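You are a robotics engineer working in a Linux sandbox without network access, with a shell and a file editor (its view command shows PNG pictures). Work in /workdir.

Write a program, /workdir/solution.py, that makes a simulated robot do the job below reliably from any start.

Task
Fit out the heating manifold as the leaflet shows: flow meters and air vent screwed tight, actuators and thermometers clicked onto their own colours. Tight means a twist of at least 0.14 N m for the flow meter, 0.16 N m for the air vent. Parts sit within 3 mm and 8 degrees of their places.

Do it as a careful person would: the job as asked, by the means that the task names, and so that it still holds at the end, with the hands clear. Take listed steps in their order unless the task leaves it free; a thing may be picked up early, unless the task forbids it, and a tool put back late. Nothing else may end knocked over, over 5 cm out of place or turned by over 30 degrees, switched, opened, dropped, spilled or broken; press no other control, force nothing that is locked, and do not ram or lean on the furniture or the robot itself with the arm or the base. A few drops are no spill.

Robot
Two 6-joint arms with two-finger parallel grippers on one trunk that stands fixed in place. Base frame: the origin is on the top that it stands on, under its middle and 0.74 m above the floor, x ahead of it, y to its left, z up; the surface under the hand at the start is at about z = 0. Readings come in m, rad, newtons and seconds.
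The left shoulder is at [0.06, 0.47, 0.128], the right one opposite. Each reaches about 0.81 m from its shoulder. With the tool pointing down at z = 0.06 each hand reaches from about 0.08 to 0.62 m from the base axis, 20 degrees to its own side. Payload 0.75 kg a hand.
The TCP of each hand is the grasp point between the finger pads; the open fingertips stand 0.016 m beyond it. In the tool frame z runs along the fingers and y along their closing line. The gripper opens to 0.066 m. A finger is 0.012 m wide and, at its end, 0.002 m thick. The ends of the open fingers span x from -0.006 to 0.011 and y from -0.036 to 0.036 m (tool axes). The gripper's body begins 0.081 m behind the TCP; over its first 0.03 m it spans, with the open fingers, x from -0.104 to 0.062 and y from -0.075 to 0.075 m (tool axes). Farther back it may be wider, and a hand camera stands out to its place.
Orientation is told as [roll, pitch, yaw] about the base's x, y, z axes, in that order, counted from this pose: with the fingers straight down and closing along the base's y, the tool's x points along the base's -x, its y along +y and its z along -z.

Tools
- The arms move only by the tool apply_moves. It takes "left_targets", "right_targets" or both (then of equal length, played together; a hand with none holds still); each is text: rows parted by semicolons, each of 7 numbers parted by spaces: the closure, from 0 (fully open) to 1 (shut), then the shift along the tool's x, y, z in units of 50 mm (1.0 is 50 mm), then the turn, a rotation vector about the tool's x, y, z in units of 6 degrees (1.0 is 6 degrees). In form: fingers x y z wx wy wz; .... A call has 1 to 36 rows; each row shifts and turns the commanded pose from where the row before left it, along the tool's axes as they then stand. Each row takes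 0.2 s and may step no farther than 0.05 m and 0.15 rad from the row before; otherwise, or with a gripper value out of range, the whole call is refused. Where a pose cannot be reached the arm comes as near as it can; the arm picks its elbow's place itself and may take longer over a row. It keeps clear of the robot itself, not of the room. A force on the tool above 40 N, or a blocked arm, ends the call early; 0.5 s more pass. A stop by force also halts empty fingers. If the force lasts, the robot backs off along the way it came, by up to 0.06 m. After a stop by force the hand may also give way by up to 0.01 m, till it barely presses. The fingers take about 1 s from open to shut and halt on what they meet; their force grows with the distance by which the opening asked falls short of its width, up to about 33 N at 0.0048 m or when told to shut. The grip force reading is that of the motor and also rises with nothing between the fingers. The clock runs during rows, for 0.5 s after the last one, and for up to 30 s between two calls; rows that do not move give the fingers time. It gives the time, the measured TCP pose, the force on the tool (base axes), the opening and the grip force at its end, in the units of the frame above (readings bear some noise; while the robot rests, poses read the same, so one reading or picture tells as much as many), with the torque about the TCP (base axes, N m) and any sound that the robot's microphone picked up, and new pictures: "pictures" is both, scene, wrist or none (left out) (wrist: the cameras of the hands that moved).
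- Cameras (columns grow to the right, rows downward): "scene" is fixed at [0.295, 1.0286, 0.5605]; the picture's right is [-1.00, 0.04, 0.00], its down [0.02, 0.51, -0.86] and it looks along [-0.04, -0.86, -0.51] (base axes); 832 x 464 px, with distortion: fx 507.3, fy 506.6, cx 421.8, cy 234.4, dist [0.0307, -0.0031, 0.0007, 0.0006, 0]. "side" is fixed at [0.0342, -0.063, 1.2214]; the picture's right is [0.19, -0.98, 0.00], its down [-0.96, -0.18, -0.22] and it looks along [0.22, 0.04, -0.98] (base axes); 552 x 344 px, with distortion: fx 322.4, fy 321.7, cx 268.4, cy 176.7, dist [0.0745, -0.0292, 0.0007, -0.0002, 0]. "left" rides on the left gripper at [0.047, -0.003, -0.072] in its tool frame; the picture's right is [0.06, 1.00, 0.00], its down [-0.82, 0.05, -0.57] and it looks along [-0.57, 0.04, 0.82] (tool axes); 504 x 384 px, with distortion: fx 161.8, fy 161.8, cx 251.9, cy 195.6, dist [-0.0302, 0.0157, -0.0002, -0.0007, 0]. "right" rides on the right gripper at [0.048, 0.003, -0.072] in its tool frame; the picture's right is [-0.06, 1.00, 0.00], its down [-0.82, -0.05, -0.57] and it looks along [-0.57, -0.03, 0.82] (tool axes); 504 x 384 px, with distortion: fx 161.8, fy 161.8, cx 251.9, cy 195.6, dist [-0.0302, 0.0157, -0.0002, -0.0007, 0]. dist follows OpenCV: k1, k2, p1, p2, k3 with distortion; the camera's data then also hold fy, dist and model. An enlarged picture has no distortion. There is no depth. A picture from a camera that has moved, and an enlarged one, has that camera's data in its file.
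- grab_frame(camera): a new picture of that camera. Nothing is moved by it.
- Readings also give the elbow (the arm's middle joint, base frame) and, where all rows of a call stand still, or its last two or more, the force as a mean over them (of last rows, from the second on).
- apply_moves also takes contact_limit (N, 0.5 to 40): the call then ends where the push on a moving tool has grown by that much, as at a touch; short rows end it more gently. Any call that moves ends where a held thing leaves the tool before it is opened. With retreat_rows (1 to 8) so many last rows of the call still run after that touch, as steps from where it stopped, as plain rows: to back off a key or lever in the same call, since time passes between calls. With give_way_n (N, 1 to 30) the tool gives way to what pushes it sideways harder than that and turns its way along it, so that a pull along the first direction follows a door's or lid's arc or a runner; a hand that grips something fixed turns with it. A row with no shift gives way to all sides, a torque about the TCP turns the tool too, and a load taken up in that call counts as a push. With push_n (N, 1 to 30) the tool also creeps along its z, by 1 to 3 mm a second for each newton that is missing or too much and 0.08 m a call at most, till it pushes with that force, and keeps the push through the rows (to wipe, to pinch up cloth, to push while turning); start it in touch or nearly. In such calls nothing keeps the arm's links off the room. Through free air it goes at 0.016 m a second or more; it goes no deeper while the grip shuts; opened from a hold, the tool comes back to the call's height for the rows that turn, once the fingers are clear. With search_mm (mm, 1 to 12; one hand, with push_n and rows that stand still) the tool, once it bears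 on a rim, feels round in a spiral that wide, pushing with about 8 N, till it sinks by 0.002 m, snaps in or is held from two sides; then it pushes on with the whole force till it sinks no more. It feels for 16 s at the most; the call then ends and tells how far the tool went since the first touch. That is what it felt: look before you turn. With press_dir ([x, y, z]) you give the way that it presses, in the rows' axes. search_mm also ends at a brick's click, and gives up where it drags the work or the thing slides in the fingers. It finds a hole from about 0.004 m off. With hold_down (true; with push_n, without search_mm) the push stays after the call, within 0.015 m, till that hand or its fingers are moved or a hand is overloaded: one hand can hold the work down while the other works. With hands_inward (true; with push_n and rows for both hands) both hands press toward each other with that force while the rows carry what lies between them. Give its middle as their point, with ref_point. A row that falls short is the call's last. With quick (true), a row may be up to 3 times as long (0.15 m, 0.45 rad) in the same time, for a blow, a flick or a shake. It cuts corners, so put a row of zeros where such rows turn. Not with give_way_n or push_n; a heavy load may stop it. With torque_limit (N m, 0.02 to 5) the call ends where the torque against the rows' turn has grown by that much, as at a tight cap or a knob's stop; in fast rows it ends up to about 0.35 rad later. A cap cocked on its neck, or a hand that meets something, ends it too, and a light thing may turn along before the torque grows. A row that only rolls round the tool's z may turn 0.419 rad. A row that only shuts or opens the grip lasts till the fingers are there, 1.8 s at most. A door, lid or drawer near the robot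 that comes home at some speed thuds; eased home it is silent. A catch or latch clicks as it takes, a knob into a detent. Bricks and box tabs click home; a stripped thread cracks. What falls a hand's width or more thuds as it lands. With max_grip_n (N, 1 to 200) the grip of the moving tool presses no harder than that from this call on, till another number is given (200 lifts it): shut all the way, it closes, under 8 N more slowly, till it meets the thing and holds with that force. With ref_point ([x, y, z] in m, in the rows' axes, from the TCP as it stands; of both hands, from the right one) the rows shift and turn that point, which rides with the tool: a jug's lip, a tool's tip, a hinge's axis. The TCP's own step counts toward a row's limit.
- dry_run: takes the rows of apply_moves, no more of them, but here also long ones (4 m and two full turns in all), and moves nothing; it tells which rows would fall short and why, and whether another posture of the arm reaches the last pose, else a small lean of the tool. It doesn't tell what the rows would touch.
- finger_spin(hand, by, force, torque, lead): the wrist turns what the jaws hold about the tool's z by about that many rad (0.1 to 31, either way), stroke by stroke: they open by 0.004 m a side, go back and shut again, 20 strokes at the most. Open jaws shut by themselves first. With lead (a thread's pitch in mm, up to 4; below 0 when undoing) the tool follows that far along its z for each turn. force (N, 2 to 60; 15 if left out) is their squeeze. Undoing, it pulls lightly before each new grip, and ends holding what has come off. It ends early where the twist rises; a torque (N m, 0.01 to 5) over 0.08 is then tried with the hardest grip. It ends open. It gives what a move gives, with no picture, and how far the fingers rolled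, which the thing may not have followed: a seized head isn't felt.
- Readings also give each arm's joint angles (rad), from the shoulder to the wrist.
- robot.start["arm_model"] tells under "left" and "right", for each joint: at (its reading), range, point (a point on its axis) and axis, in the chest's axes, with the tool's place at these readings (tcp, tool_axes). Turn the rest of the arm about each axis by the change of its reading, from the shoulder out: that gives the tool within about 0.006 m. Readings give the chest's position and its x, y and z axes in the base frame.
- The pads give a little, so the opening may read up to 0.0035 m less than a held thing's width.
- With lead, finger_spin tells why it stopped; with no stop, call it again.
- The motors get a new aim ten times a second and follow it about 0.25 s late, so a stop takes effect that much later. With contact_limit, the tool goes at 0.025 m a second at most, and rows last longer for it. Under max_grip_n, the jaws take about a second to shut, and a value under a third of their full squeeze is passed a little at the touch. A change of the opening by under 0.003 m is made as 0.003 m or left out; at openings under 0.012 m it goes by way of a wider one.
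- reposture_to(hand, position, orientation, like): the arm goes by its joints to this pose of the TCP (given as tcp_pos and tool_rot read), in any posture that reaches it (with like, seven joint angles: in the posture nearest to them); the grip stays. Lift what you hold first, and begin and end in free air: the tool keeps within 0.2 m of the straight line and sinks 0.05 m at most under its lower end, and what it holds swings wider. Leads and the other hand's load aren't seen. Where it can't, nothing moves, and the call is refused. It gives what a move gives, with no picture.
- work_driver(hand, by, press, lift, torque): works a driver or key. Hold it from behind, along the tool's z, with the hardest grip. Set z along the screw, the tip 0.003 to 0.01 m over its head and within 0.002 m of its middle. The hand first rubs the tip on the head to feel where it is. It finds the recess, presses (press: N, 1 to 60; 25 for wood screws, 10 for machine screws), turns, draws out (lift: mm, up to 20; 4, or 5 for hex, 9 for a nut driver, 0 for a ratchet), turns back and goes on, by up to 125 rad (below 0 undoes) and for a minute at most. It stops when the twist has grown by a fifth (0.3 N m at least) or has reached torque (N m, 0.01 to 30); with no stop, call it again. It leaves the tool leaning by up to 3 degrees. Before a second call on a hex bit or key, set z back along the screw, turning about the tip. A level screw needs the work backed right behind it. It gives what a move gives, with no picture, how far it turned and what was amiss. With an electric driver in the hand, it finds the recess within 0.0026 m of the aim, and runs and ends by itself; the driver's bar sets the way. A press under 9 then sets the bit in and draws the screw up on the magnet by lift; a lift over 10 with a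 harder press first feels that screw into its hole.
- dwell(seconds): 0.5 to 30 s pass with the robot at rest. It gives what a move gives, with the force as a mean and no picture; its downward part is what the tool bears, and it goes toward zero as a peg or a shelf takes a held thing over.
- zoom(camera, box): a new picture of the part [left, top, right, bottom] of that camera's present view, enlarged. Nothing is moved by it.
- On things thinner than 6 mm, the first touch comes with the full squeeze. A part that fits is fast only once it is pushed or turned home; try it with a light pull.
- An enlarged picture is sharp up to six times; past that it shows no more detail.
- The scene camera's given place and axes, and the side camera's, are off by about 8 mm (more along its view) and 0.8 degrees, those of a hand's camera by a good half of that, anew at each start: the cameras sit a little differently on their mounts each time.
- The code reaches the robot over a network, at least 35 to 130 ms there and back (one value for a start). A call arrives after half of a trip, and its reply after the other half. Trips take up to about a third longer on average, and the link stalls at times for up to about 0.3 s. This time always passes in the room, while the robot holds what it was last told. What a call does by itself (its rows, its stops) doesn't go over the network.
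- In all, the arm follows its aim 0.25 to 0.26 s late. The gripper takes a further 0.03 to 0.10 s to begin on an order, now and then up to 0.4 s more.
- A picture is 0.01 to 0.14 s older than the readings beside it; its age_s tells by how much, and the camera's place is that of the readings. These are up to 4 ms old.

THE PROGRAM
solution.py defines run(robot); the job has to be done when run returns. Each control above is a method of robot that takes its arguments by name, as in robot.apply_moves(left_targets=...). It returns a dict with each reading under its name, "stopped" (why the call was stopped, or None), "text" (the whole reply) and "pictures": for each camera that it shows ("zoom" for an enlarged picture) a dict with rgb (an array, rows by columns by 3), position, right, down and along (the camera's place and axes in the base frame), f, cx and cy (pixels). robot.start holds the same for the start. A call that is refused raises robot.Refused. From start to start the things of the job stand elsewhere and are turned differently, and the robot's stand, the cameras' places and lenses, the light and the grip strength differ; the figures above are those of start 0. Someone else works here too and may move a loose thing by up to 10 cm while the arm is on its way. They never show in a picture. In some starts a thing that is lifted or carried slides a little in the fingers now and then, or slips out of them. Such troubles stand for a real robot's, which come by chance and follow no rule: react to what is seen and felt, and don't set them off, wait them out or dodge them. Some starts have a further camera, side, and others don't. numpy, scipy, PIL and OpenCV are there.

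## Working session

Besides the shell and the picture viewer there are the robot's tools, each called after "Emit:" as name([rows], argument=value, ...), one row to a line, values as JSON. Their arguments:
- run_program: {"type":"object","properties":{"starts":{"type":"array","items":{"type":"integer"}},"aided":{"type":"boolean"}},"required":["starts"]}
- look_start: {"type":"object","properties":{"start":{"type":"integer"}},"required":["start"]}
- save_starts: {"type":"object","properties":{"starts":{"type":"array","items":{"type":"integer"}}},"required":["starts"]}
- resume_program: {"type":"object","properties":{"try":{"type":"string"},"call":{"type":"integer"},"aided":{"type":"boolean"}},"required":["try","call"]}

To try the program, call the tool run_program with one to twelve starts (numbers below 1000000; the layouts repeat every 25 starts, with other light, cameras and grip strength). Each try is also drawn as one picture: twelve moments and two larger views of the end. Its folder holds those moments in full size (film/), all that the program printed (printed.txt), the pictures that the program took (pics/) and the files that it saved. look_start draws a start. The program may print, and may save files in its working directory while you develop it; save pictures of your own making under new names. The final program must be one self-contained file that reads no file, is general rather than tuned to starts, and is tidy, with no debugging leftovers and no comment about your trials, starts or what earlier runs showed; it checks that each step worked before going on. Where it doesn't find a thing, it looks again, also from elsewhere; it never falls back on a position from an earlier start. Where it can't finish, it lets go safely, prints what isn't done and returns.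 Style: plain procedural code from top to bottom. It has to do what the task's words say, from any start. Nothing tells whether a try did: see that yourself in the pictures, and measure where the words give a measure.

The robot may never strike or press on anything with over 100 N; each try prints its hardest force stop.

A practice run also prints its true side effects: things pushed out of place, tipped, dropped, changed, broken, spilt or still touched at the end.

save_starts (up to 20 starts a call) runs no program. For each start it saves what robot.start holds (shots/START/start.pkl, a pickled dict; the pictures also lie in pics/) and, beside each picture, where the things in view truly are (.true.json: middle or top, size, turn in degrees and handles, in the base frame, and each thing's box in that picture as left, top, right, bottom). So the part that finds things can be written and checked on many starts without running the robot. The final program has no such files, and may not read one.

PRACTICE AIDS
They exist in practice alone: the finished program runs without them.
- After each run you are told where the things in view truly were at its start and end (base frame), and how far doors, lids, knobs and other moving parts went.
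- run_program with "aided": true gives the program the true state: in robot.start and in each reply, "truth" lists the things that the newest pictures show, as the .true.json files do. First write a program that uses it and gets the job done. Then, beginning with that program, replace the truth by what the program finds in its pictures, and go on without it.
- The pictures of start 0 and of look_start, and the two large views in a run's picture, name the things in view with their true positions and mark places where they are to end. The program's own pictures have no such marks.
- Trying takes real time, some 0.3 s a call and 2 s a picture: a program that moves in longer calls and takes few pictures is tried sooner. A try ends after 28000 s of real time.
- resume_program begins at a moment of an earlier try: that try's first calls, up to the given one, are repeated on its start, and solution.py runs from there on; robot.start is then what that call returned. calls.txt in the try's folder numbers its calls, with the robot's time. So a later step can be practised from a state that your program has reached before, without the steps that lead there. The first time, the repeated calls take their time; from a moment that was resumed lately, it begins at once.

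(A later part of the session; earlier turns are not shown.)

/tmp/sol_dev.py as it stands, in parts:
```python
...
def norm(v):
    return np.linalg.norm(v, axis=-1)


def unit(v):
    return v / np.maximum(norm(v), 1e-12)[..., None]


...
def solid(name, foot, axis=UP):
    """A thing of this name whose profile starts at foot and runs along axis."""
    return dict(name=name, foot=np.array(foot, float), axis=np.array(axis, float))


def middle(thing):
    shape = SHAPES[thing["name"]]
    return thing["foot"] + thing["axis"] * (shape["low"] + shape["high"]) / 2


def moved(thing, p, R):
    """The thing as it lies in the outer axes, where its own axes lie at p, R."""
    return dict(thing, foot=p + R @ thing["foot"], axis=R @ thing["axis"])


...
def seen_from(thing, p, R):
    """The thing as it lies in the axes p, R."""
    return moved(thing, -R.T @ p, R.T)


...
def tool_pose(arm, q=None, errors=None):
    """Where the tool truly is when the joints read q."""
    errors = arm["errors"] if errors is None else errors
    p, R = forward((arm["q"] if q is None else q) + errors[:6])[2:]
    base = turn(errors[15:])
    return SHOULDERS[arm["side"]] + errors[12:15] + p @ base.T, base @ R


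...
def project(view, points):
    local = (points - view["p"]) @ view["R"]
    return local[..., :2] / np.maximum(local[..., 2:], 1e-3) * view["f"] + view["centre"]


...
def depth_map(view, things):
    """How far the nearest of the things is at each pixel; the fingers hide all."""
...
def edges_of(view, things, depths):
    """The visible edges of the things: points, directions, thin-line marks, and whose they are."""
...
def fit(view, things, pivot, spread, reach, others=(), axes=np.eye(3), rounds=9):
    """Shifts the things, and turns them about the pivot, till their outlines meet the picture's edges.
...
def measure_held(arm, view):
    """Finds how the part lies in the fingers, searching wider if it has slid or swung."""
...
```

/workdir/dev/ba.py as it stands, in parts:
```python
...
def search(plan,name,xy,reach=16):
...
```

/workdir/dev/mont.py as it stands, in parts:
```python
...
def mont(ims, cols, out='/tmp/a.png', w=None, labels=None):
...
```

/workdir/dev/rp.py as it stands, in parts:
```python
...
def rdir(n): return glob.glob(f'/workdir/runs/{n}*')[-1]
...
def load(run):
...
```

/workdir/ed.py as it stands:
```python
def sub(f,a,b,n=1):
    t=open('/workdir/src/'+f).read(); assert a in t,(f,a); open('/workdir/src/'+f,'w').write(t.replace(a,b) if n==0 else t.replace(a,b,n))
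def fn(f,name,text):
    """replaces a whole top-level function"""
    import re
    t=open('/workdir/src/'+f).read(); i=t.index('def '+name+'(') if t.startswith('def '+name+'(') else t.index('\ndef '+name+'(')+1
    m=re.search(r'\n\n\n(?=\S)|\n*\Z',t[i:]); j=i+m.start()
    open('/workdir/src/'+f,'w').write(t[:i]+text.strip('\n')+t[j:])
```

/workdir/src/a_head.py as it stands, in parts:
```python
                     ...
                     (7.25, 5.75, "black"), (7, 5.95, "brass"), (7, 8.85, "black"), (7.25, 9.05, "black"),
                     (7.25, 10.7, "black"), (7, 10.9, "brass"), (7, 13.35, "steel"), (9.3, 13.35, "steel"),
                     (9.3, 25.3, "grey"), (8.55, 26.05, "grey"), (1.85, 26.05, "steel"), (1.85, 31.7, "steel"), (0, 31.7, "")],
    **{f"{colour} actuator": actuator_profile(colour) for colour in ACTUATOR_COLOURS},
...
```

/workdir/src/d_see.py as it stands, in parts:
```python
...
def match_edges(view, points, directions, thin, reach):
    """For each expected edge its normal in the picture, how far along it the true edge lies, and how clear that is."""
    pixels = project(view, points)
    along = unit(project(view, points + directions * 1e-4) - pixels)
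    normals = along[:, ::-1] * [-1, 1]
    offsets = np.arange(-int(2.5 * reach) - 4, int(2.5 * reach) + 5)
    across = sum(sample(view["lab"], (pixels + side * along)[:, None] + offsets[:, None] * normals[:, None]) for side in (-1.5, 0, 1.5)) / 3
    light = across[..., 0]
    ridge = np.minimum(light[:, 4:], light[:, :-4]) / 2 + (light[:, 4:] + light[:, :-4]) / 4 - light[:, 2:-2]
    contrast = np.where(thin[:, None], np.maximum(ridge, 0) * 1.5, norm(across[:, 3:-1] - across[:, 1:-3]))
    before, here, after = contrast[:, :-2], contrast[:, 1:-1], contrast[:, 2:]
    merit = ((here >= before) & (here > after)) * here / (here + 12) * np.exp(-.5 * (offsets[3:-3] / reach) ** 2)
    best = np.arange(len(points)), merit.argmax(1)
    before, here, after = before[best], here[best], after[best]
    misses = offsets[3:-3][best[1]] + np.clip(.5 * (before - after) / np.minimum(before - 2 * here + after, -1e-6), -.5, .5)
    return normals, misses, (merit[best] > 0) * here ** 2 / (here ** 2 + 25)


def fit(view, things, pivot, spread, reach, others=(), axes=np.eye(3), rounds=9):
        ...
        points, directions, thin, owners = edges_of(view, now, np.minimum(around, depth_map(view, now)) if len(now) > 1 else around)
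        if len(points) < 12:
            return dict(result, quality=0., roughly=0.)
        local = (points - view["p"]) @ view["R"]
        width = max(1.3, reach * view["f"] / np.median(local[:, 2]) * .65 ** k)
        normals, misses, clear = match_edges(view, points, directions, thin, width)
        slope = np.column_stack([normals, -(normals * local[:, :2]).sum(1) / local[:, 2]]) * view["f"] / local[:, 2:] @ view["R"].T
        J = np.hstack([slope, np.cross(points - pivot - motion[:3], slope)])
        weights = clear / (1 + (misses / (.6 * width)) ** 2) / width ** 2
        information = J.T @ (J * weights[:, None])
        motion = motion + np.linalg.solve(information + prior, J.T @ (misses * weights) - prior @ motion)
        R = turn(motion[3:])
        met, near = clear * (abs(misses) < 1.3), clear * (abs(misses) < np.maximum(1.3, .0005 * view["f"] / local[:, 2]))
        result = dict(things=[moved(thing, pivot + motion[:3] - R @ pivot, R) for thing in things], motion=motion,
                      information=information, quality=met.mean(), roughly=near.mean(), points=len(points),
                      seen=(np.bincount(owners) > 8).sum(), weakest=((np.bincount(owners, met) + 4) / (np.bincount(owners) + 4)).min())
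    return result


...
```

View /tmp/a.png

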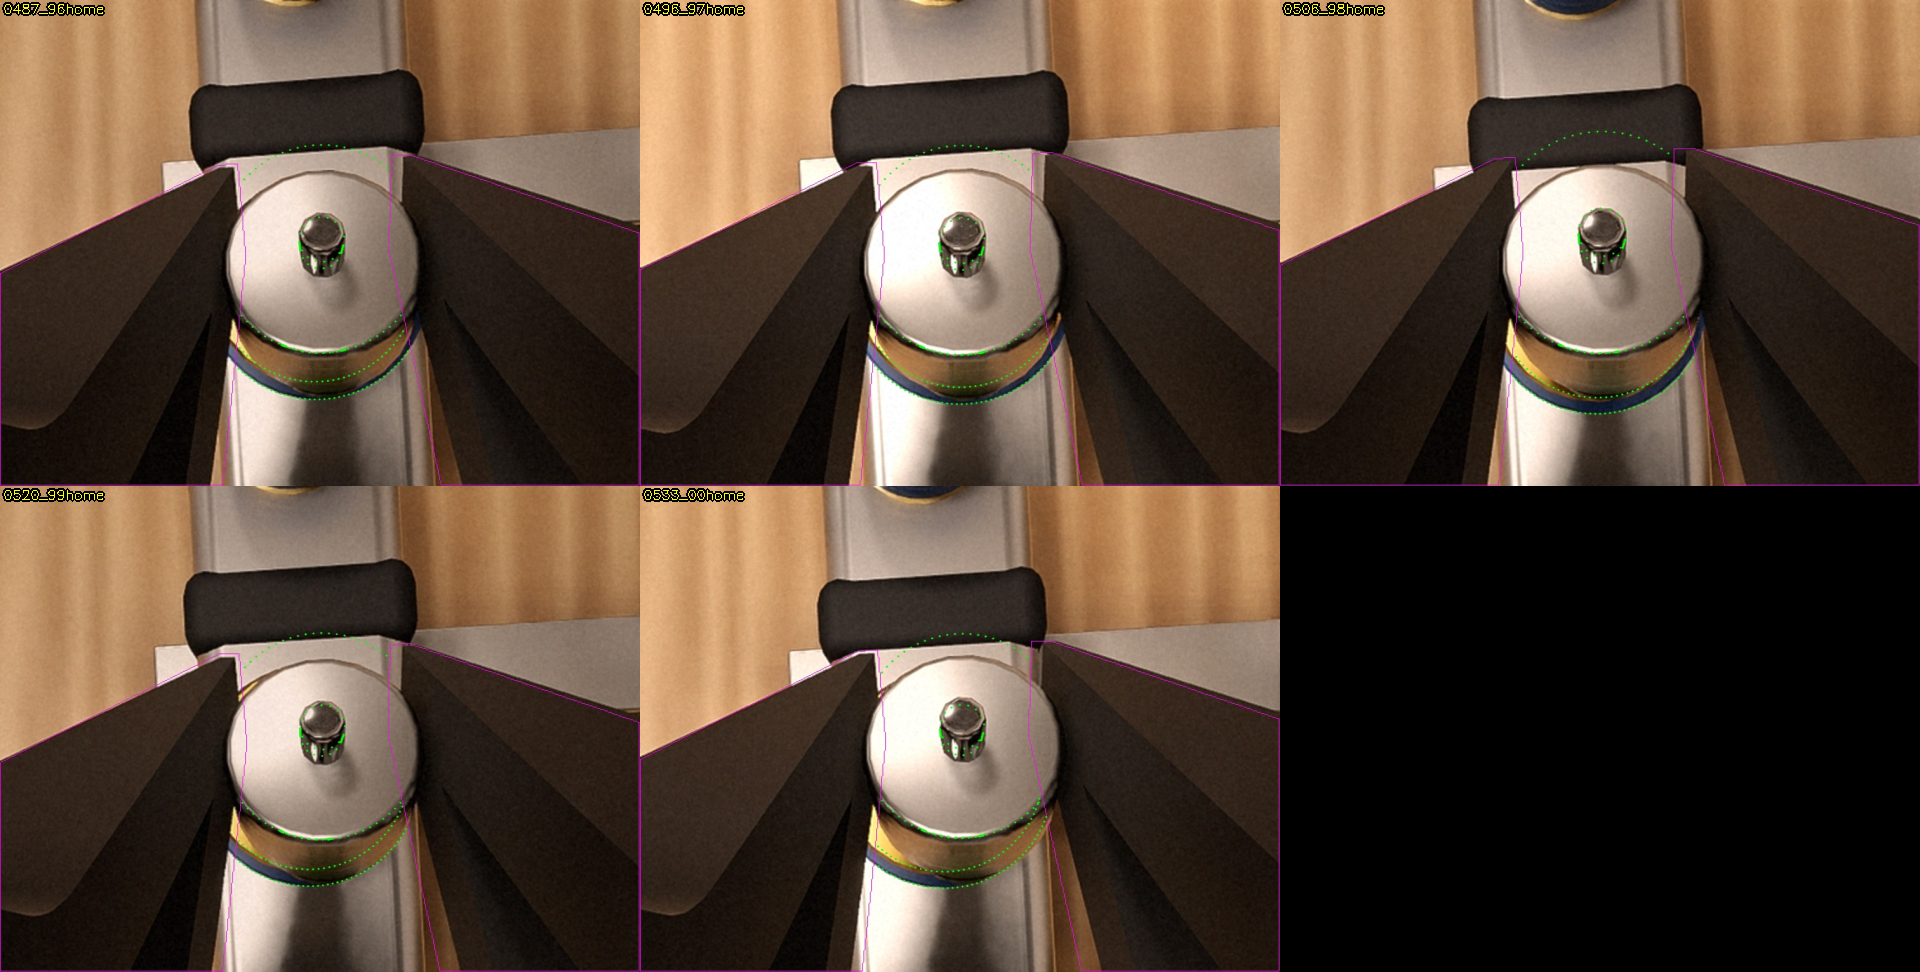

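```bash
cd /workdir; cat > /tmp/t.py <<'E'
calls,views,view=load('032_start11')
fs=[]
for n in (485,487,461):
    arm,v=view(n); p,R=tool_pose(arm); pad=p+R@[.002,0,.006]
    print(n,arm['held']['foot']*1e3,np.degrees(np.arctan2(arm['held']['axis'][0],-arm['held']['axis'][2])))
    res=[]
    for ang in np.radians(np.arange(25,66,5)):
        best=None
        for sl in np.arange(-3,4)*.003:
          for sx in (-.004,0,.004):
            ax=np.array([np.sin(ang),0,-np.cos(ang)]); h=moved(solid('valve insert',np.array([.002+sx,0,.005])-ax*(.023+sl),ax),p,R)
            f=dict(things=[h])
            for reach in (.002,.0007): f=fit(v,f['things'],f['things'][0]['foot']+f['things'][0]['axis']*.026,[.003,.001,.003,.03,.003,.03],reach,axes=R,rounds=5)
            if best is None or f['quality']>best['quality']: best=f
        h=seen_from(best['things'][0],p,R); res.append(best)
        print('  %.0f q %.2f r %.2f n %d'%(np.degrees(ang),best['quality'],best['roughly'],best['points']),h['foot']*1e3,(h['foot']+h['axis']*.026)*1e3)
    for b in (res[2],res[5]):
        im=v['rgb'][...,::-1].copy(); im=cv2.resize(im,None,fx=2,fy=2)
        P=edges_of(v,b['things'],depth_map(v,[]))[0]
        for u in project(v,P): cv2.circle(im,tuple(np.int32(u*2+.5)),1,(0,255,0),-1)
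        c=np.int32(project(v,middle(b['things'][0]))*2); im=im[max(c[1]-260,0):c[1]+200,max(c[0]-230,0):c[0]+230]
        cv2.imwrite(f'/tmp/m{len(fs)}.png',im); fs.append(f'/tmp/m{len(fs)}.png')
mont(fs,4,w=460)
E
./rx /tmp/t.py
```

```text
485 [-14.75  -0.    21.46] 45.05541953996615
  25 q 0.58 r 0.79 n 120 [-10.57  -0.72  32.35] [0.4  0.61 8.82]
  30 q 0.66 r 0.81 n 78 [-3.18  0.08 18.36] [ 9.81 -0.07 -4.16]
  35 q 0.76 r 0.81 n 124 [-6.77 -0.28 19.61] [ 8.16 -0.09 -1.67]
  40 q 0.63 r 0.77 n 136 [-10.37   0.26  21.01] [ 6.31 -0.06  1.07]
  45 q 0.52 r 0.77 n 140 [-15.9    0.86  24.63] [2.48 0.05 6.26]
  50 q 0.55 r 0.86 n 152 [-14.31   0.35  16.37] [ 5.69  0.12 -0.24]
  55 q 0.53 r 0.78 n 185 [-17.1    0.23  18.29] [ 4.19 -0.04  3.37]
  60 q 0.43 r 0.66 n 197 [-15.38   0.61  11.  ] [ 7.12  0.07 -2.03]
  65 q 0.36 r 0.62 n 230 [-17.85   0.02  14.12] [5.72 0.2  3.14]
487 [-7.48  0.4  20.1 ] 35.77592379755085
  25 q 0.64 r 0.79 n 91 [-10.11   0.07  31.54] [0.88 0.31 7.97]
  30 q 0.77 r 0.90 n 87 [-12.1    0.43  30.75] [0.92 0.29 8.25]
  35 q 0.75 r 0.83 n 120 [-8.88 -0.04 22.52] [ 6.04 -0.07  1.22]
  40 q 0.64 r 0.87 n 141 [-14.6    0.92  26.62] [2.09 0.09 6.7 ]
  45 q 0.55 r 0.73 n 129 [-14.31  -0.72  21.22] [4.08 0.1  2.85]
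  50 q 0.57 r 0.75 n 147 [-13.21   0.29  14.3 ] [ 6.71  0.03 -2.41]
  55 q 0.61 r 0.81 n 181 [-16.05   0.05  15.87] [5.23 0.08 0.92]
  60 q 0.44 r 0.62 n 212 [-19.62   0.22  18.04] [ 2.85 -0.02  4.97]
  65 q 0.34 r 0.51 n 230 [-17.95  -0.08  13.71] [ 5.6  -0.12  2.7 ]
461 [-14.71  -0.    20.71] 45.42142638900254
  25 q 0.59 r 0.82 n 91 [-9.84  0.04 30.63] [1.13 0.59 7.06]
  30 q 0.63 r 0.70 n 80 [-4.38  0.3  19.59] [ 8.64  0.29 -2.91]
  35 q 0.69 r 0.87 n 90 [-13.47   1.24  28.48] [1.44 0.38 7.2 ]
  40 q 0.71 r 0.86 n 148 [-14.68   1.05  26.4 ] [2.   0.4  6.46]
  45 q 0.58 r 0.79 n 133 [-15.47   0.73  23.55] [2.92 0.35 5.17]
  50 q 0.62 r 0.86 n 151 [-14.2    0.16  15.97] [ 5.84  0.29 -0.6 ]
  55 q 0.48 r 0.75 n 183 [-16.52   0.29  17.11] [4.76 0.29 2.16]
  60 q 0.32 r 0.57 n 220 [-21.39  -0.21  20.62] [1.1  0.34 7.6 ]
  65 q 0.31 r 0.50 n 230 [-17.99   0.09  14.47] [5.59 0.38 3.51]
```

View /tmp/a.png

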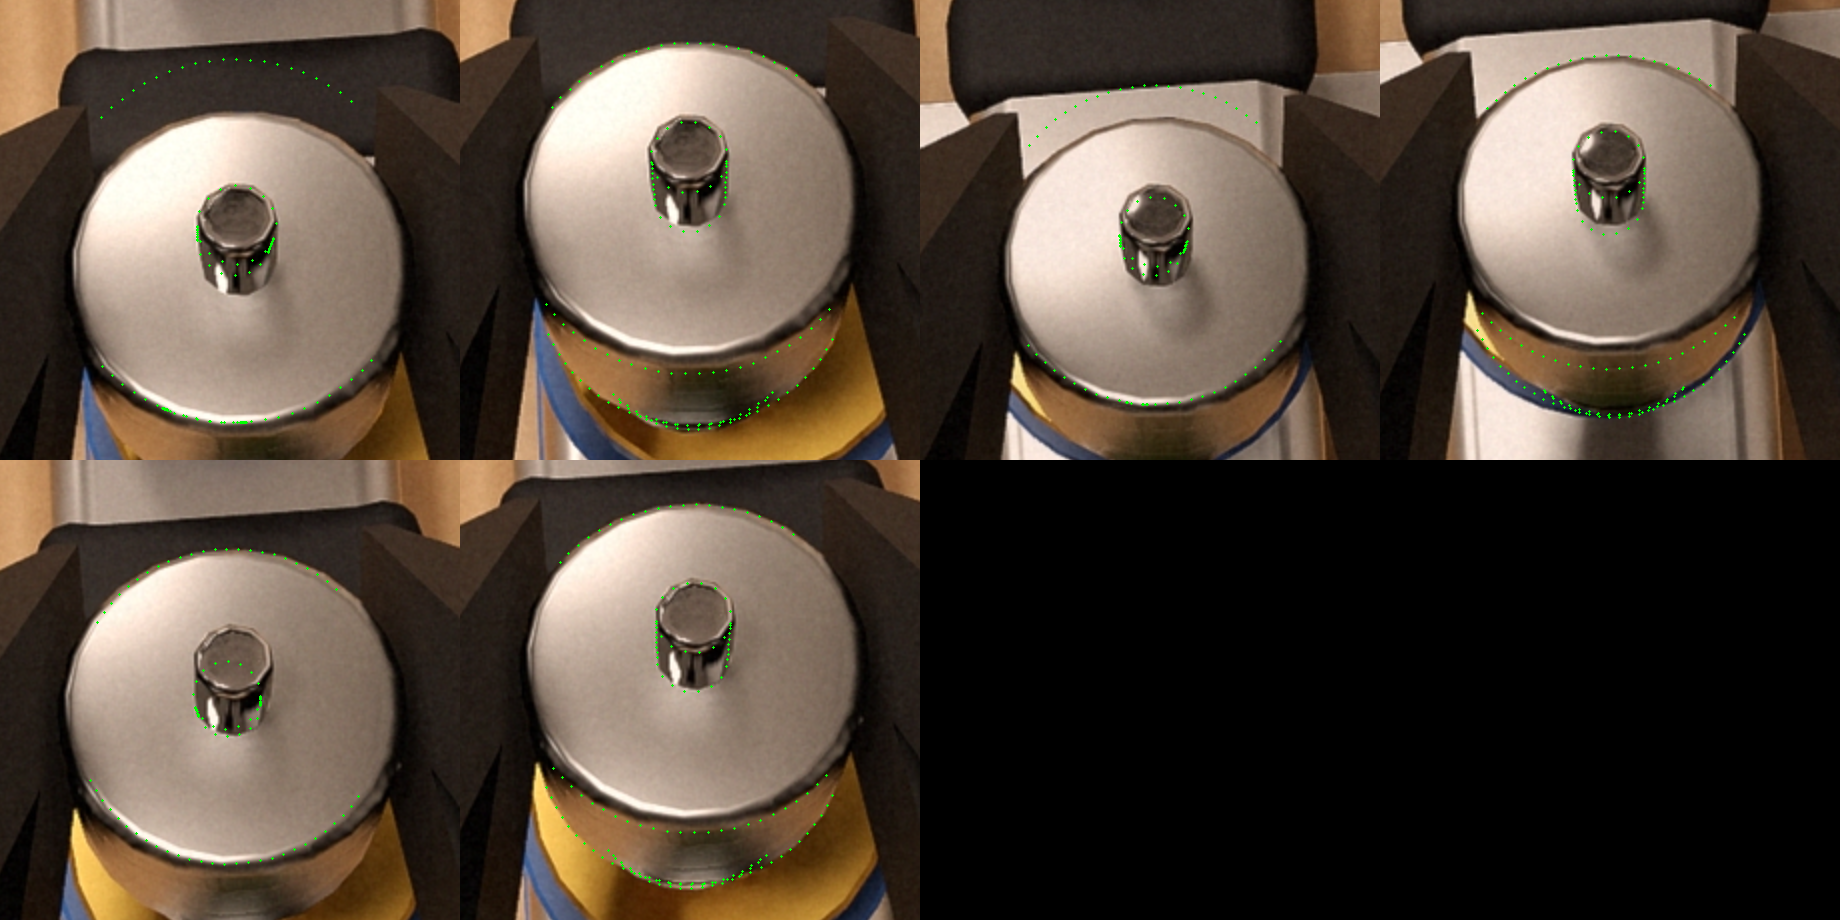

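```bash
cd /workdir; cp -r src /tmp/src_032; cat > /tmp/held.py <<'E'
import re,multiprocessing as mp
def work(r):
    calls,views,view=load(r); out=[]
    last=None
    for l in open(rdir(r)+'/out.txt'):
        m=re.match(r'\[(\d+)\]\s+gripped',l)
        if m: last='first'
        m=re.match(r'\[(\d+)\]\s+held',l)
        if m and last:
            last=None; n=int(m.group(1)); arm,v=view(n); b=arm['held']; logs=[]
            globals()['note']=lambda *a: logs.append(a)
            ok=measure_held(arm,v); a=logs[-1]
            out.append((r,n,b['name'],np.degrees(np.arctan2(b['axis'][0],-b['axis'][2])),a[1],a[2],a[4],a[5],moved(arm['held'],*tool_pose(arm))))
    return out
rs=[r.split('/')[-1] for r in sorted(glob.glob('/workdir/runs/03[02]*'))]
with mp.Pool(8) as P: res=sum(P.map(work,rs),[])
pickle.dump(res,open(sys.argv[1],'wb'))
for k in ('meter','collar','vent','insert','actuator','thermometer'):
    s=[x for x in res if x[2].endswith(k)]
    print(k,len(s),'q',np.percentile([x[4] for x in s],[0,10,50]),'r',np.percentile([x[5] for x in s],[0,10,50]),'big',sum(norm(x[6])>3.5 or norm(x[7])>6 for x in s))
E
nproc; time ./rx /tmp/held.py /tmp/h0.pkl
cat > /tmp/e.py <<'E'
from ed import *
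sub('d_see.py','''    """For each expected edge its normal in the picture, how far along it the true edge lies, and how clear that is."""
    pixels = project(view, points)''','''    """For each expected edge its normal in the picture, how far along it the true edge lies, and how clear that is."""
    pixels = project(view, points)''')
sub('d_see.py','''        weights = clear / (1 + (misses / (.6 * width)) ** 2) / width ** 2
''','''        lengths = norm(np.cross(directions, unit(points - view["p"])))
        weights = lengths * clear / (1 + (misses / (.6 * width)) ** 2) / width ** 2
''')
sub('d_see.py','''quality=met.mean(), roughly=near.mean(), points=len(points),
                      seen=''','''quality=met @ lengths / lengths.sum(), roughly=near @ lengths / lengths.sum(),
                      points=len(points), seen=''')
sub('a_head.py','(9.3, 25.3, "grey"), (8.55','(9.3, 25.3, "steel"), (8.55')
E
PYTHONPATH=. python3 /tmp/e.py; ./rx /tmp/held.py /tmp/h1.pkl
```

```text
2
meter 104 q [0.56 0.65 0.73] r [0.65 0.7  0.76] big 1
collar 58 q [0.81 0.86 0.92] r [0.88 0.91 0.94] big 0
vent 16 q [0.6  0.63 0.72] r [0.7  0.71 0.84] big 1
insert 58 q [0.64 0.67 0.72] r [0.8  0.81 0.84] big 14
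actuator 55 q [0.59 0.65 0.73] r [0.62 0.71 0.78] big 1
thermometer 20 q [0.88 0.88 0.92] r [0.88 0.9  0.93] big 0
meter 104 q [0.5  0.65 0.72] r [0.63 0.69 0.76] big 0
collar 58 q [0.84 0.87 0.92] r [0.88 0.91 0.94] big 0
vent 16 q [0.61 0.64 0.73] r [0.71 0.73 0.83] big 1
insert 58 q [0.62 0.64 0.72] r [0.78 0.83 0.86] big 16
actuator 55 q [0.58 0.65 0.74] r [0.6  0.73 0.8 ] big 1
thermometer 20 q [0.87 0.89 0.92] r [0.89 0.9  0.93] big 0
real	0m59.915s
user	1m55.493s
sys	0m1.144s
```

```bash
cd /workdir; cat > /tmp/t.py <<'E'
a=pickle.load(open('/tmp/h0.pkl','rb')); b=pickle.load(open(sys.argv[1],'rb'))
for x,y in zip(a,b):
    if any(norm(z[6])>3.5 or norm(z[7])>6 for z in (x,y)):
        print(x[0],x[1],x[2][:7],'%.0f'%x[3],'| %.2f %.2f'%x[4:6],np.round(x[6][[0,2]],1),'%.0f'%x[7][1],'| %.2f %.2f'%y[4:6],np.round(y[6][[0,2]],1),'%.0f'%y[7][1])
E
./rx /tmp/t.py /tmp/h1.pkl; grep -n "lengths" src/d_see.py
```

```text
030_start2 511 valve i 8 | 0.72 0.90 [ 0.6 -3.6] -2 | 0.81 0.90 [ 0.7 -4.5] -3
030_start2 584 valve i 23 | 0.79 0.93 [ 2.1 -1.2] 3 | 0.77 0.89 [ 2.8 -3.3] 2
030_start3 514 valve i -0 | 0.72 0.88 [ 7.6 -6.3] 15 | 0.77 0.89 [ 7.6 -6.5] 14
030_start3 558 valve i -0 | 0.72 0.82 [ 7.3 -6.1] 15 | 0.75 0.86 [ 7.2 -6.4] 14
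030_start3 620 valve i -0 | 0.73 0.84 [ 5.  -2.1] 9 | 0.78 0.88 [ 5.1 -2.9] 7
030_start5 587 valve i 0 | 0.80 0.88 [ 6.2 -5.2] 11 | 0.80 0.88 [ 6.2 -5.4] 10
030_start6 568 valve i -0 | 0.67 0.82 [ 5.8 -6.3] 12 | 0.70 0.81 [ 5.7 -6.9] 10
030_start7 688 yellow  37 | 0.77 0.87 [-2.6 -0.6] 0 | 0.77 0.87 [-2.6 -0.6] 0
032_start11 461 valve i 45 | 0.74 0.87 [1.8 8.4] 12 | 0.64 0.90 [ 0.8 -5.3] -5
032_start11 485 valve i 45 | 0.71 0.80 [ 7.3 -1.4] 9 | 0.63 0.92 [ 0.4 -5.7] -6
032_start11 565 valve i 45 | 0.72 0.88 [2.3 7. ] 10 | 0.62 0.87 [ 2.2 -5.1] -3
032_start11 590 valve i 45 | 0.73 0.88 [1.9 7.5] 11 | 0.68 0.91 [ 1.5 -4.9] -4
032_start26 566 valve i 14 | 0.66 0.85 [ 3.3 -1.3] 6 | 0.72 0.89 [ 3.9 -3.2] 6
032_start31 518 valve i -0 | 0.73 0.81 [ 4.9 -3.9] 7 | 0.73 0.81 [ 4.9 -4.2] 7
032_start31 574 valve i 23 | 0.79 0.94 [ 2.4 -1. ] 3 | 0.77 0.88 [ 3.  -3.1] 3
032_start4 475 air ven 60 | 0.69 0.83 [ 3.9 -2.4] 1 | 0.67 0.82 [ 3.9 -2.4] 1
032_start4 622 valve i 0 | 0.77 0.84 [ 3.5 -3.9] 5 | 0.78 0.85 [ 3.5 -4.2] 5
032_start8 207 flow me 45 | 0.68 0.78 [6.8 4.1] 11 | 0.50 0.64 [0.4 0.6] 1
032_start9 545 valve i 15 | 0.69 0.83 [-6.8  0.9] -11 | 0.64 0.84 [ 3.8 -3.6] 5
164:        lengths = norm(np.cross(directions, unit(points - view["p"])))
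165:        weights = lengths * clear / (1 + (misses / (.6 * width)) ** 2) / width ** 2
171:                      information=information, quality=met @ lengths / lengths.sum(), roughly=near @ lengths / lengths.sum(),
```

```bash
cd /workdir; cat > /tmp/ov.py <<'E'
res=pickle.load(open(sys.argv[1],'rb')); want=[tuple(a.split(':')) for a in sys.argv[2:]]; fs=[]
for r,n in want:
    x=[x for x in res if x[0]==r and x[1]==int(n)][0]; calls,views,view=load(r); arm,v=view(int(n))
    exp=moved(arm['held'],*tool_pose(arm))
    c=np.int32(project(v,middle(exp)+exp['axis']*.004)*2); s=int(v['f']/norm(middle(exp)-v['p'])*.016*2)
    for t,col in ((exp,(255,0,255)),(x[8],(0,255,0))):
        im=cv2.resize(v['rgb'][...,::-1].copy(),None,fx=2,fy=2)
        for u in project(v,edges_of(v,[t],depth_map(v,[]))[0]): cv2.circle(im,tuple(np.int32(u*2+1)),2,col,-1)
        im=np.pad(im,((s,s),(s,s),(0,0)))[c[1]:c[1]+2*s,c[0]:c[0]+2*s]
        cv2.imwrite(f'/tmp/m{len(fs)}.png',im); fs.append(f'/tmp/m{len(fs)}.png')
mont(fs,4,w=450)
E
./rx /tmp/ov.py /tmp/h1.pkl 030_start3:514 030_start5:587 032_start11:461 032_start9:545 030_start2:511 032_start31:574
```

```text
(no output)
```

View /tmp/a.png

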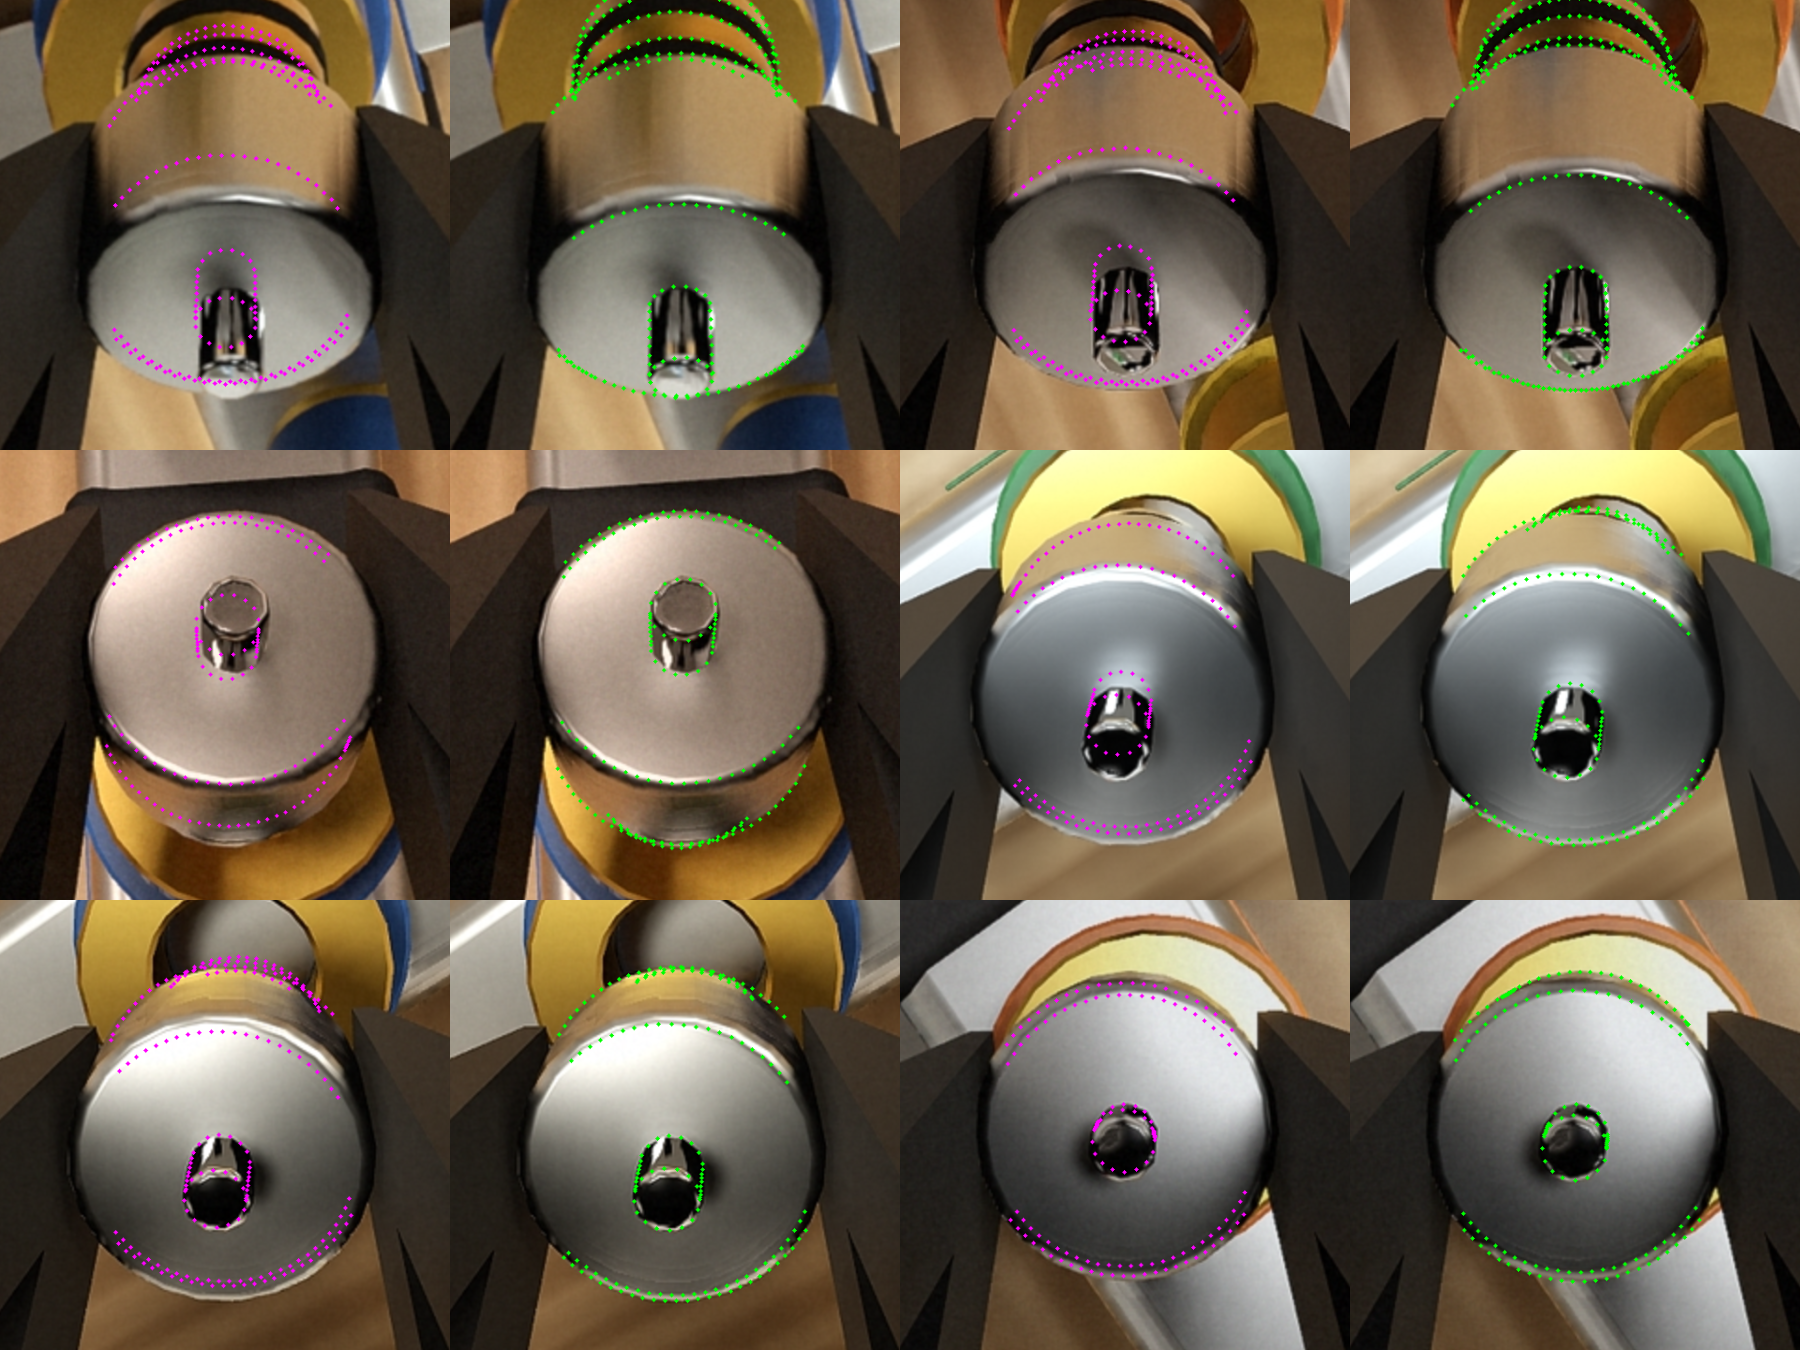

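```bash
cd /workdir; cat > /tmp/t.py <<'E'
b=pickle.load(open(sys.argv[1],'rb'))
for k in ('meter','collar','vent','insert','actuator','thermometer'):
    s=[x for x in b if x[2].endswith(k)]
    print(k,len(s),'dx',np.percentile([x[6][0] for x in s],[10,50,90]),'dz',np.percentile([x[6][2] for x in s],[10,50,90]),'swing',np.percentile([x[7][1] for x in s],[10,50,90]))
E
./rx /tmp/t.py /tmp/h1.pkl
sed -i 's/(7, 13.35, "steel"), (9.3, 13.35, "steel")/(7, 13.35, "steel"), (9.5, 13.35, "steel")/; s/(9.3, 25.3, "steel"), (8.55, 26.05, "grey"), (1.85, 26.05, "steel"), (1.85, 31.7, "steel"), (0, 31.7/(9.5, 25.3, "steel"), (8.75, 26.05, "grey"), (1.9, 26.05, "steel"), (1.9, 31.9, "steel"), (0, 31.9/' src/a_head.py; grep -n '9.5, 25.3\|9.5, 13.35' src/a_head.py | cut -c1-60; ./rx /tmp/held.py /tmp/h2.pkl | grep insert;  ./rx /tmp/t.py /tmp/h2.pkl | grep insert
```

```text
meter 104 dx [-0.48  0.2   0.64] dz [-0.62 -0.19  0.34] swing [-0.66  0.15  0.69]
collar 58 dx [-0.37  0.02  0.35] dz [-0.86 -0.23  0.44] swing [-0.76 -0.29  0.57]
vent 16 dx [-1.03 -0.01  0.57] dz [-0.53 -0.02  0.19] swing [-1.28 -0.16  0.14]
insert 58 dx [-0.29  0.73  4.24] dz [-5.16 -2.17 -0.94] swing [-2.9  -0.39  6.22]
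actuator 55 dx [-0.94 -0.15  0.27] dz [-0.19  0.09  0.88] swing [-0.63 -0.02  0.67]
thermometer 20 dx [-0.83  0.31  0.89] dz [-0.27 -0.06  0.34] swing [-0.89  0.6   1.83]
68:                     (7.25, 10.7, "black"), (7, 10.9, "br
69:                     (9.5, 25.3, "steel"), (8.75, 26.05, 
insert 58 q [0.59 0.65 0.73] r [0.79 0.83 0.87] big 13
insert 58 dx [-0.76  0.31  3.72] dz [-4.01 -0.93  0.26] swing [-2.92  0.44  6.5 ]
```

```bash
cd /workdir; sed -i 's/(9.5, 13.35, "steel")/(9.55, 13.35, "steel")/; s/(9.5, 25.3, "steel"), (8.75, 26.05/(9.55, 25.3, "steel"), (8.9, 26.05/' src/a_head.py;  ./rx /tmp/held.py /tmp/h3.pkl | grep insert;  ./rx /tmp/t.py /tmp/h3.pkl | grep insert
sed -i 's/\*\.016\*2/*float(os.environ.get("S",.016))*2/' /tmp/ov.py; S=.04 ./rx /tmp/ov.py /tmp/h0.pkl 032_start8:207; cp /tmp/m1.png /tmp/k0.png; S=.04 ./rx /tmp/ov.py /tmp/h3.pkl 032_start8:207; cat > /tmp/t2.py <<'E'
mont(['/tmp/k0.png','/tmp/m1.png'],2,w=750)
E
./rx /tmp/t2.py
```

```text
insert 58 q [0.6  0.66 0.72] r [0.79 0.83 0.87] big 12
insert 58 dx [-0.92  0.17  3.56] dz [-3.47 -0.4   1.04] swing [-2.51  0.93  6.99]
```

View /tmp/a.png

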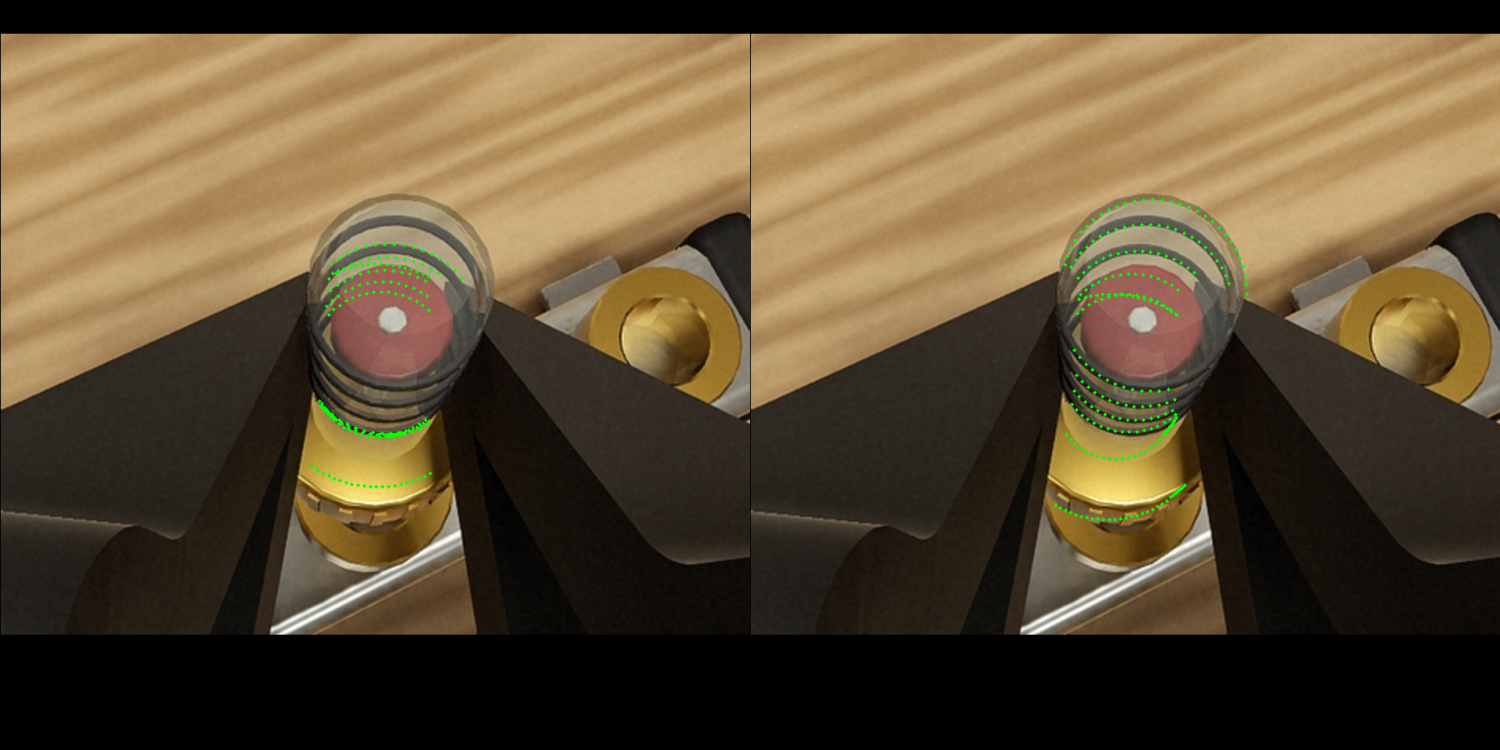

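```bash
cd /workdir; cat > /tmp/t3.py <<'E'
import re,glob,collections,sys
S=collections.defaultdict(list)
for r in sorted(sum([glob.glob(f'/workdir/runs/{a}*') for a in sys.argv[1:]],[])):
    cur=None
    for l in open(r+'/out.txt'):
        m=re.search(r'===== (\D+?) \d',l)
        if m:
            if cur and cur[2]: S[(cur[0],cur[1])].append(cur[2])
            cur=None; name=m.group(1).split()[-1]
        m=re.search(r'->.*direct (\S+) \[.*?\]\s+(\S+)',l)
        if m: cur=[name+m.group(1)[3:],round(float(m.group(2))/15)*15,0]
        if cur and ' above ' in l: cur[2]+=1
for k in sorted(S): print(k,len(S[k]),[v for v in S[k] if v>1])
E
python3 /tmp/t3.py 030 032 | awk '{printf "%s; ", $0}'
```

```text
('actuator39', -60) 14 [3, 2, 5, 2, 2]; ('actuator39', -45) 13 [4, 2]; ('actuator39', 30) 8 [3, 5, 8, 3, 8]; ('actuator39', 45) 2 []; ('actuator39', 60) 9 [2, 2]; ('collar28', -60) 2 []; ('collar28', -45) 4 []; ('collar28', -30) 8 []; ('collar28', 0) 32 []; ('collar28', 15) 2 []; ('collar28', 30) 8 [2]; ('insert19', -30) 3 [2]; ('insert19', -15) 7 []; ('insert19', 0) 34 [2, 2, 2, 2, 2]; ('insert19', 15) 2 []; ('insert19', 30) 6 [2]; ('insert19', 45) 1 [5]; ('meter14', -60) 1 [2]; ('meter14', 60) 3 []; ('meter25', -60) 38 []; ('meter25', 45) 5 []; ('meter25', 60) 12 []; ('thermometer37', 0) 9 []; ('thermometer37', 30) 2 []; ('vent30', -60) 6 []; ('vent30', -45) 1 []; ('vent30', 60) 6 []; 
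```

```bash
cd /workdir; for r in runs/030* runs/032*; do awk -v r=$r '/=====/{if(n>2&&name~/actuator/)print r,pl,n; n=0; name=$0} /->/{pl=$1" "$3" "$4" "$NF} / above /{n++}' $r/out.txt; done; X="saved|again|found|settle" ./lg 032_start9 790 850 100
```

```text
runs/030_start2 [649] 2.152 left -60.000 3
runs/030_start3 [664] 2.928 right 37.500 3
runs/030_start5 [687] 2.824 right -45.000 4
runs/030_start7 [678] 2.507 right 37.500 5
runs/032_start12 [708] 1.320 right -60.000 5
runs/032_start26 [632] 2.851 right 37.500 8
runs/032_start26 [756] 2.856 right 37.500 3
runs/032_start9 [782] 2.871 right 37.500 8
[790] held 0.735 0.901 175 [-0.67 -1.53 0.42] [1.77 -0.35 1.35]
[790] home 0.729 384 0.759 [0.57 -0.2 0.01 -0.19 -0.93 3.43]
[792] above 0.1,0.3,15.3 t0.1 Fz4
[793] push 2 0 -0.0,0.0,11.7 t0.2 Fz2
[794] push 2 0 0.1,-0.1,11.7 t0.2 Fz6
[795] push 4 0 0.0,0.4,11.6 t0.5 Fz11
[796] push 4 2 0.1,0.6,11.7 t0.6 Fz7
[800] held 0.704 0.863 192 [-0.97 0.17 -0.98] [-0.1 -1.94 -0.17]
[800] home 0.678 336 0.747 [0.6 -0.17 -0.04 0.18 -0.58 4.48]
[806] above 1.9,-0.4,15.2 t0.3 Fz3
[807] push 2 0 1.9,-0.9,12.2 t0.1 Fz3
[808] push 2 0 1.9,-0.9,12.1 t0.1 Fz7
[809] push 4 0 1.8,-0.0,11.9 t0.2 Fz9
[810] push 4 2 1.7,-0.1,11.8 t0.5 Fz7
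[814] held 0.630 0.759 179 [0.79 -0.15 0.83] [0.22 1.03 0.23]
[814] home 0.745 297 0.774 [0.77 -0.04 -0.02 -0.27 -0.18 7.16]
[820] above -0.8,-2.0,13.0 t0.3 Fz3
[821] push 2 0 -0.4,-0.6,11.8 t0.2 Fz5
[822] push 4 0 -0.4,0.5,11.8 t0.3 Fz7
[823] push 4 2 -0.7,1.1,11.7 t0.5 Fz7
[827] held 0.647 0.799 180 [-0.11 -0.14 -0.24] [0.15 -0.24 0.1 ]
[827] home 0.726 331 0.772 [0.47 0.14 -0.03 -0.11 -0.01 7.28]
[830] above -0.1,-1.1,15.7 t0.4 Fz4
[831] push 2 0 -0.3,-0.4,11.9 t0.4 Fz3
[832] push 2 0 -0.0,-0.1,11.9 t0.5 Fz8
[833] push 4 0 0.3,0.4,12.0 t0.5 Fz7
[834] push 4 2 0.3,0.2,12.0 t0.7 Fz8
[838] held 0.638 0.819 190 [-0.02 -0.05 -0.07] [0.05 -0.03 0.04]
[838] home 0.706 314 0.780 [0.5 -0.02 -0.05 0.14 -0.05 7.32]
[841] above -0.6,-0.7,14.5 t0.3 Fz4
[842] push 2 0 0.4,-1.1,12.0 t0.2 Fz2
[843] push 2 0 0.4,-1.1,12.0 t0.2 Fz4
[844] push 4 0 0.5,-0.5,11.9 t0.4 Fz8
[845] push 4 2 0.1,-0.3,11.7 t0.4 Fz5
[849] held 0.654 0.861 195 [-0.43 0.09 -0.64] [-0.07 -0.74 -0.1 ]
[849] home 0.729 315 0.773 [0.69 0.07 -0.04 0.14 -0.17 5.83]
```

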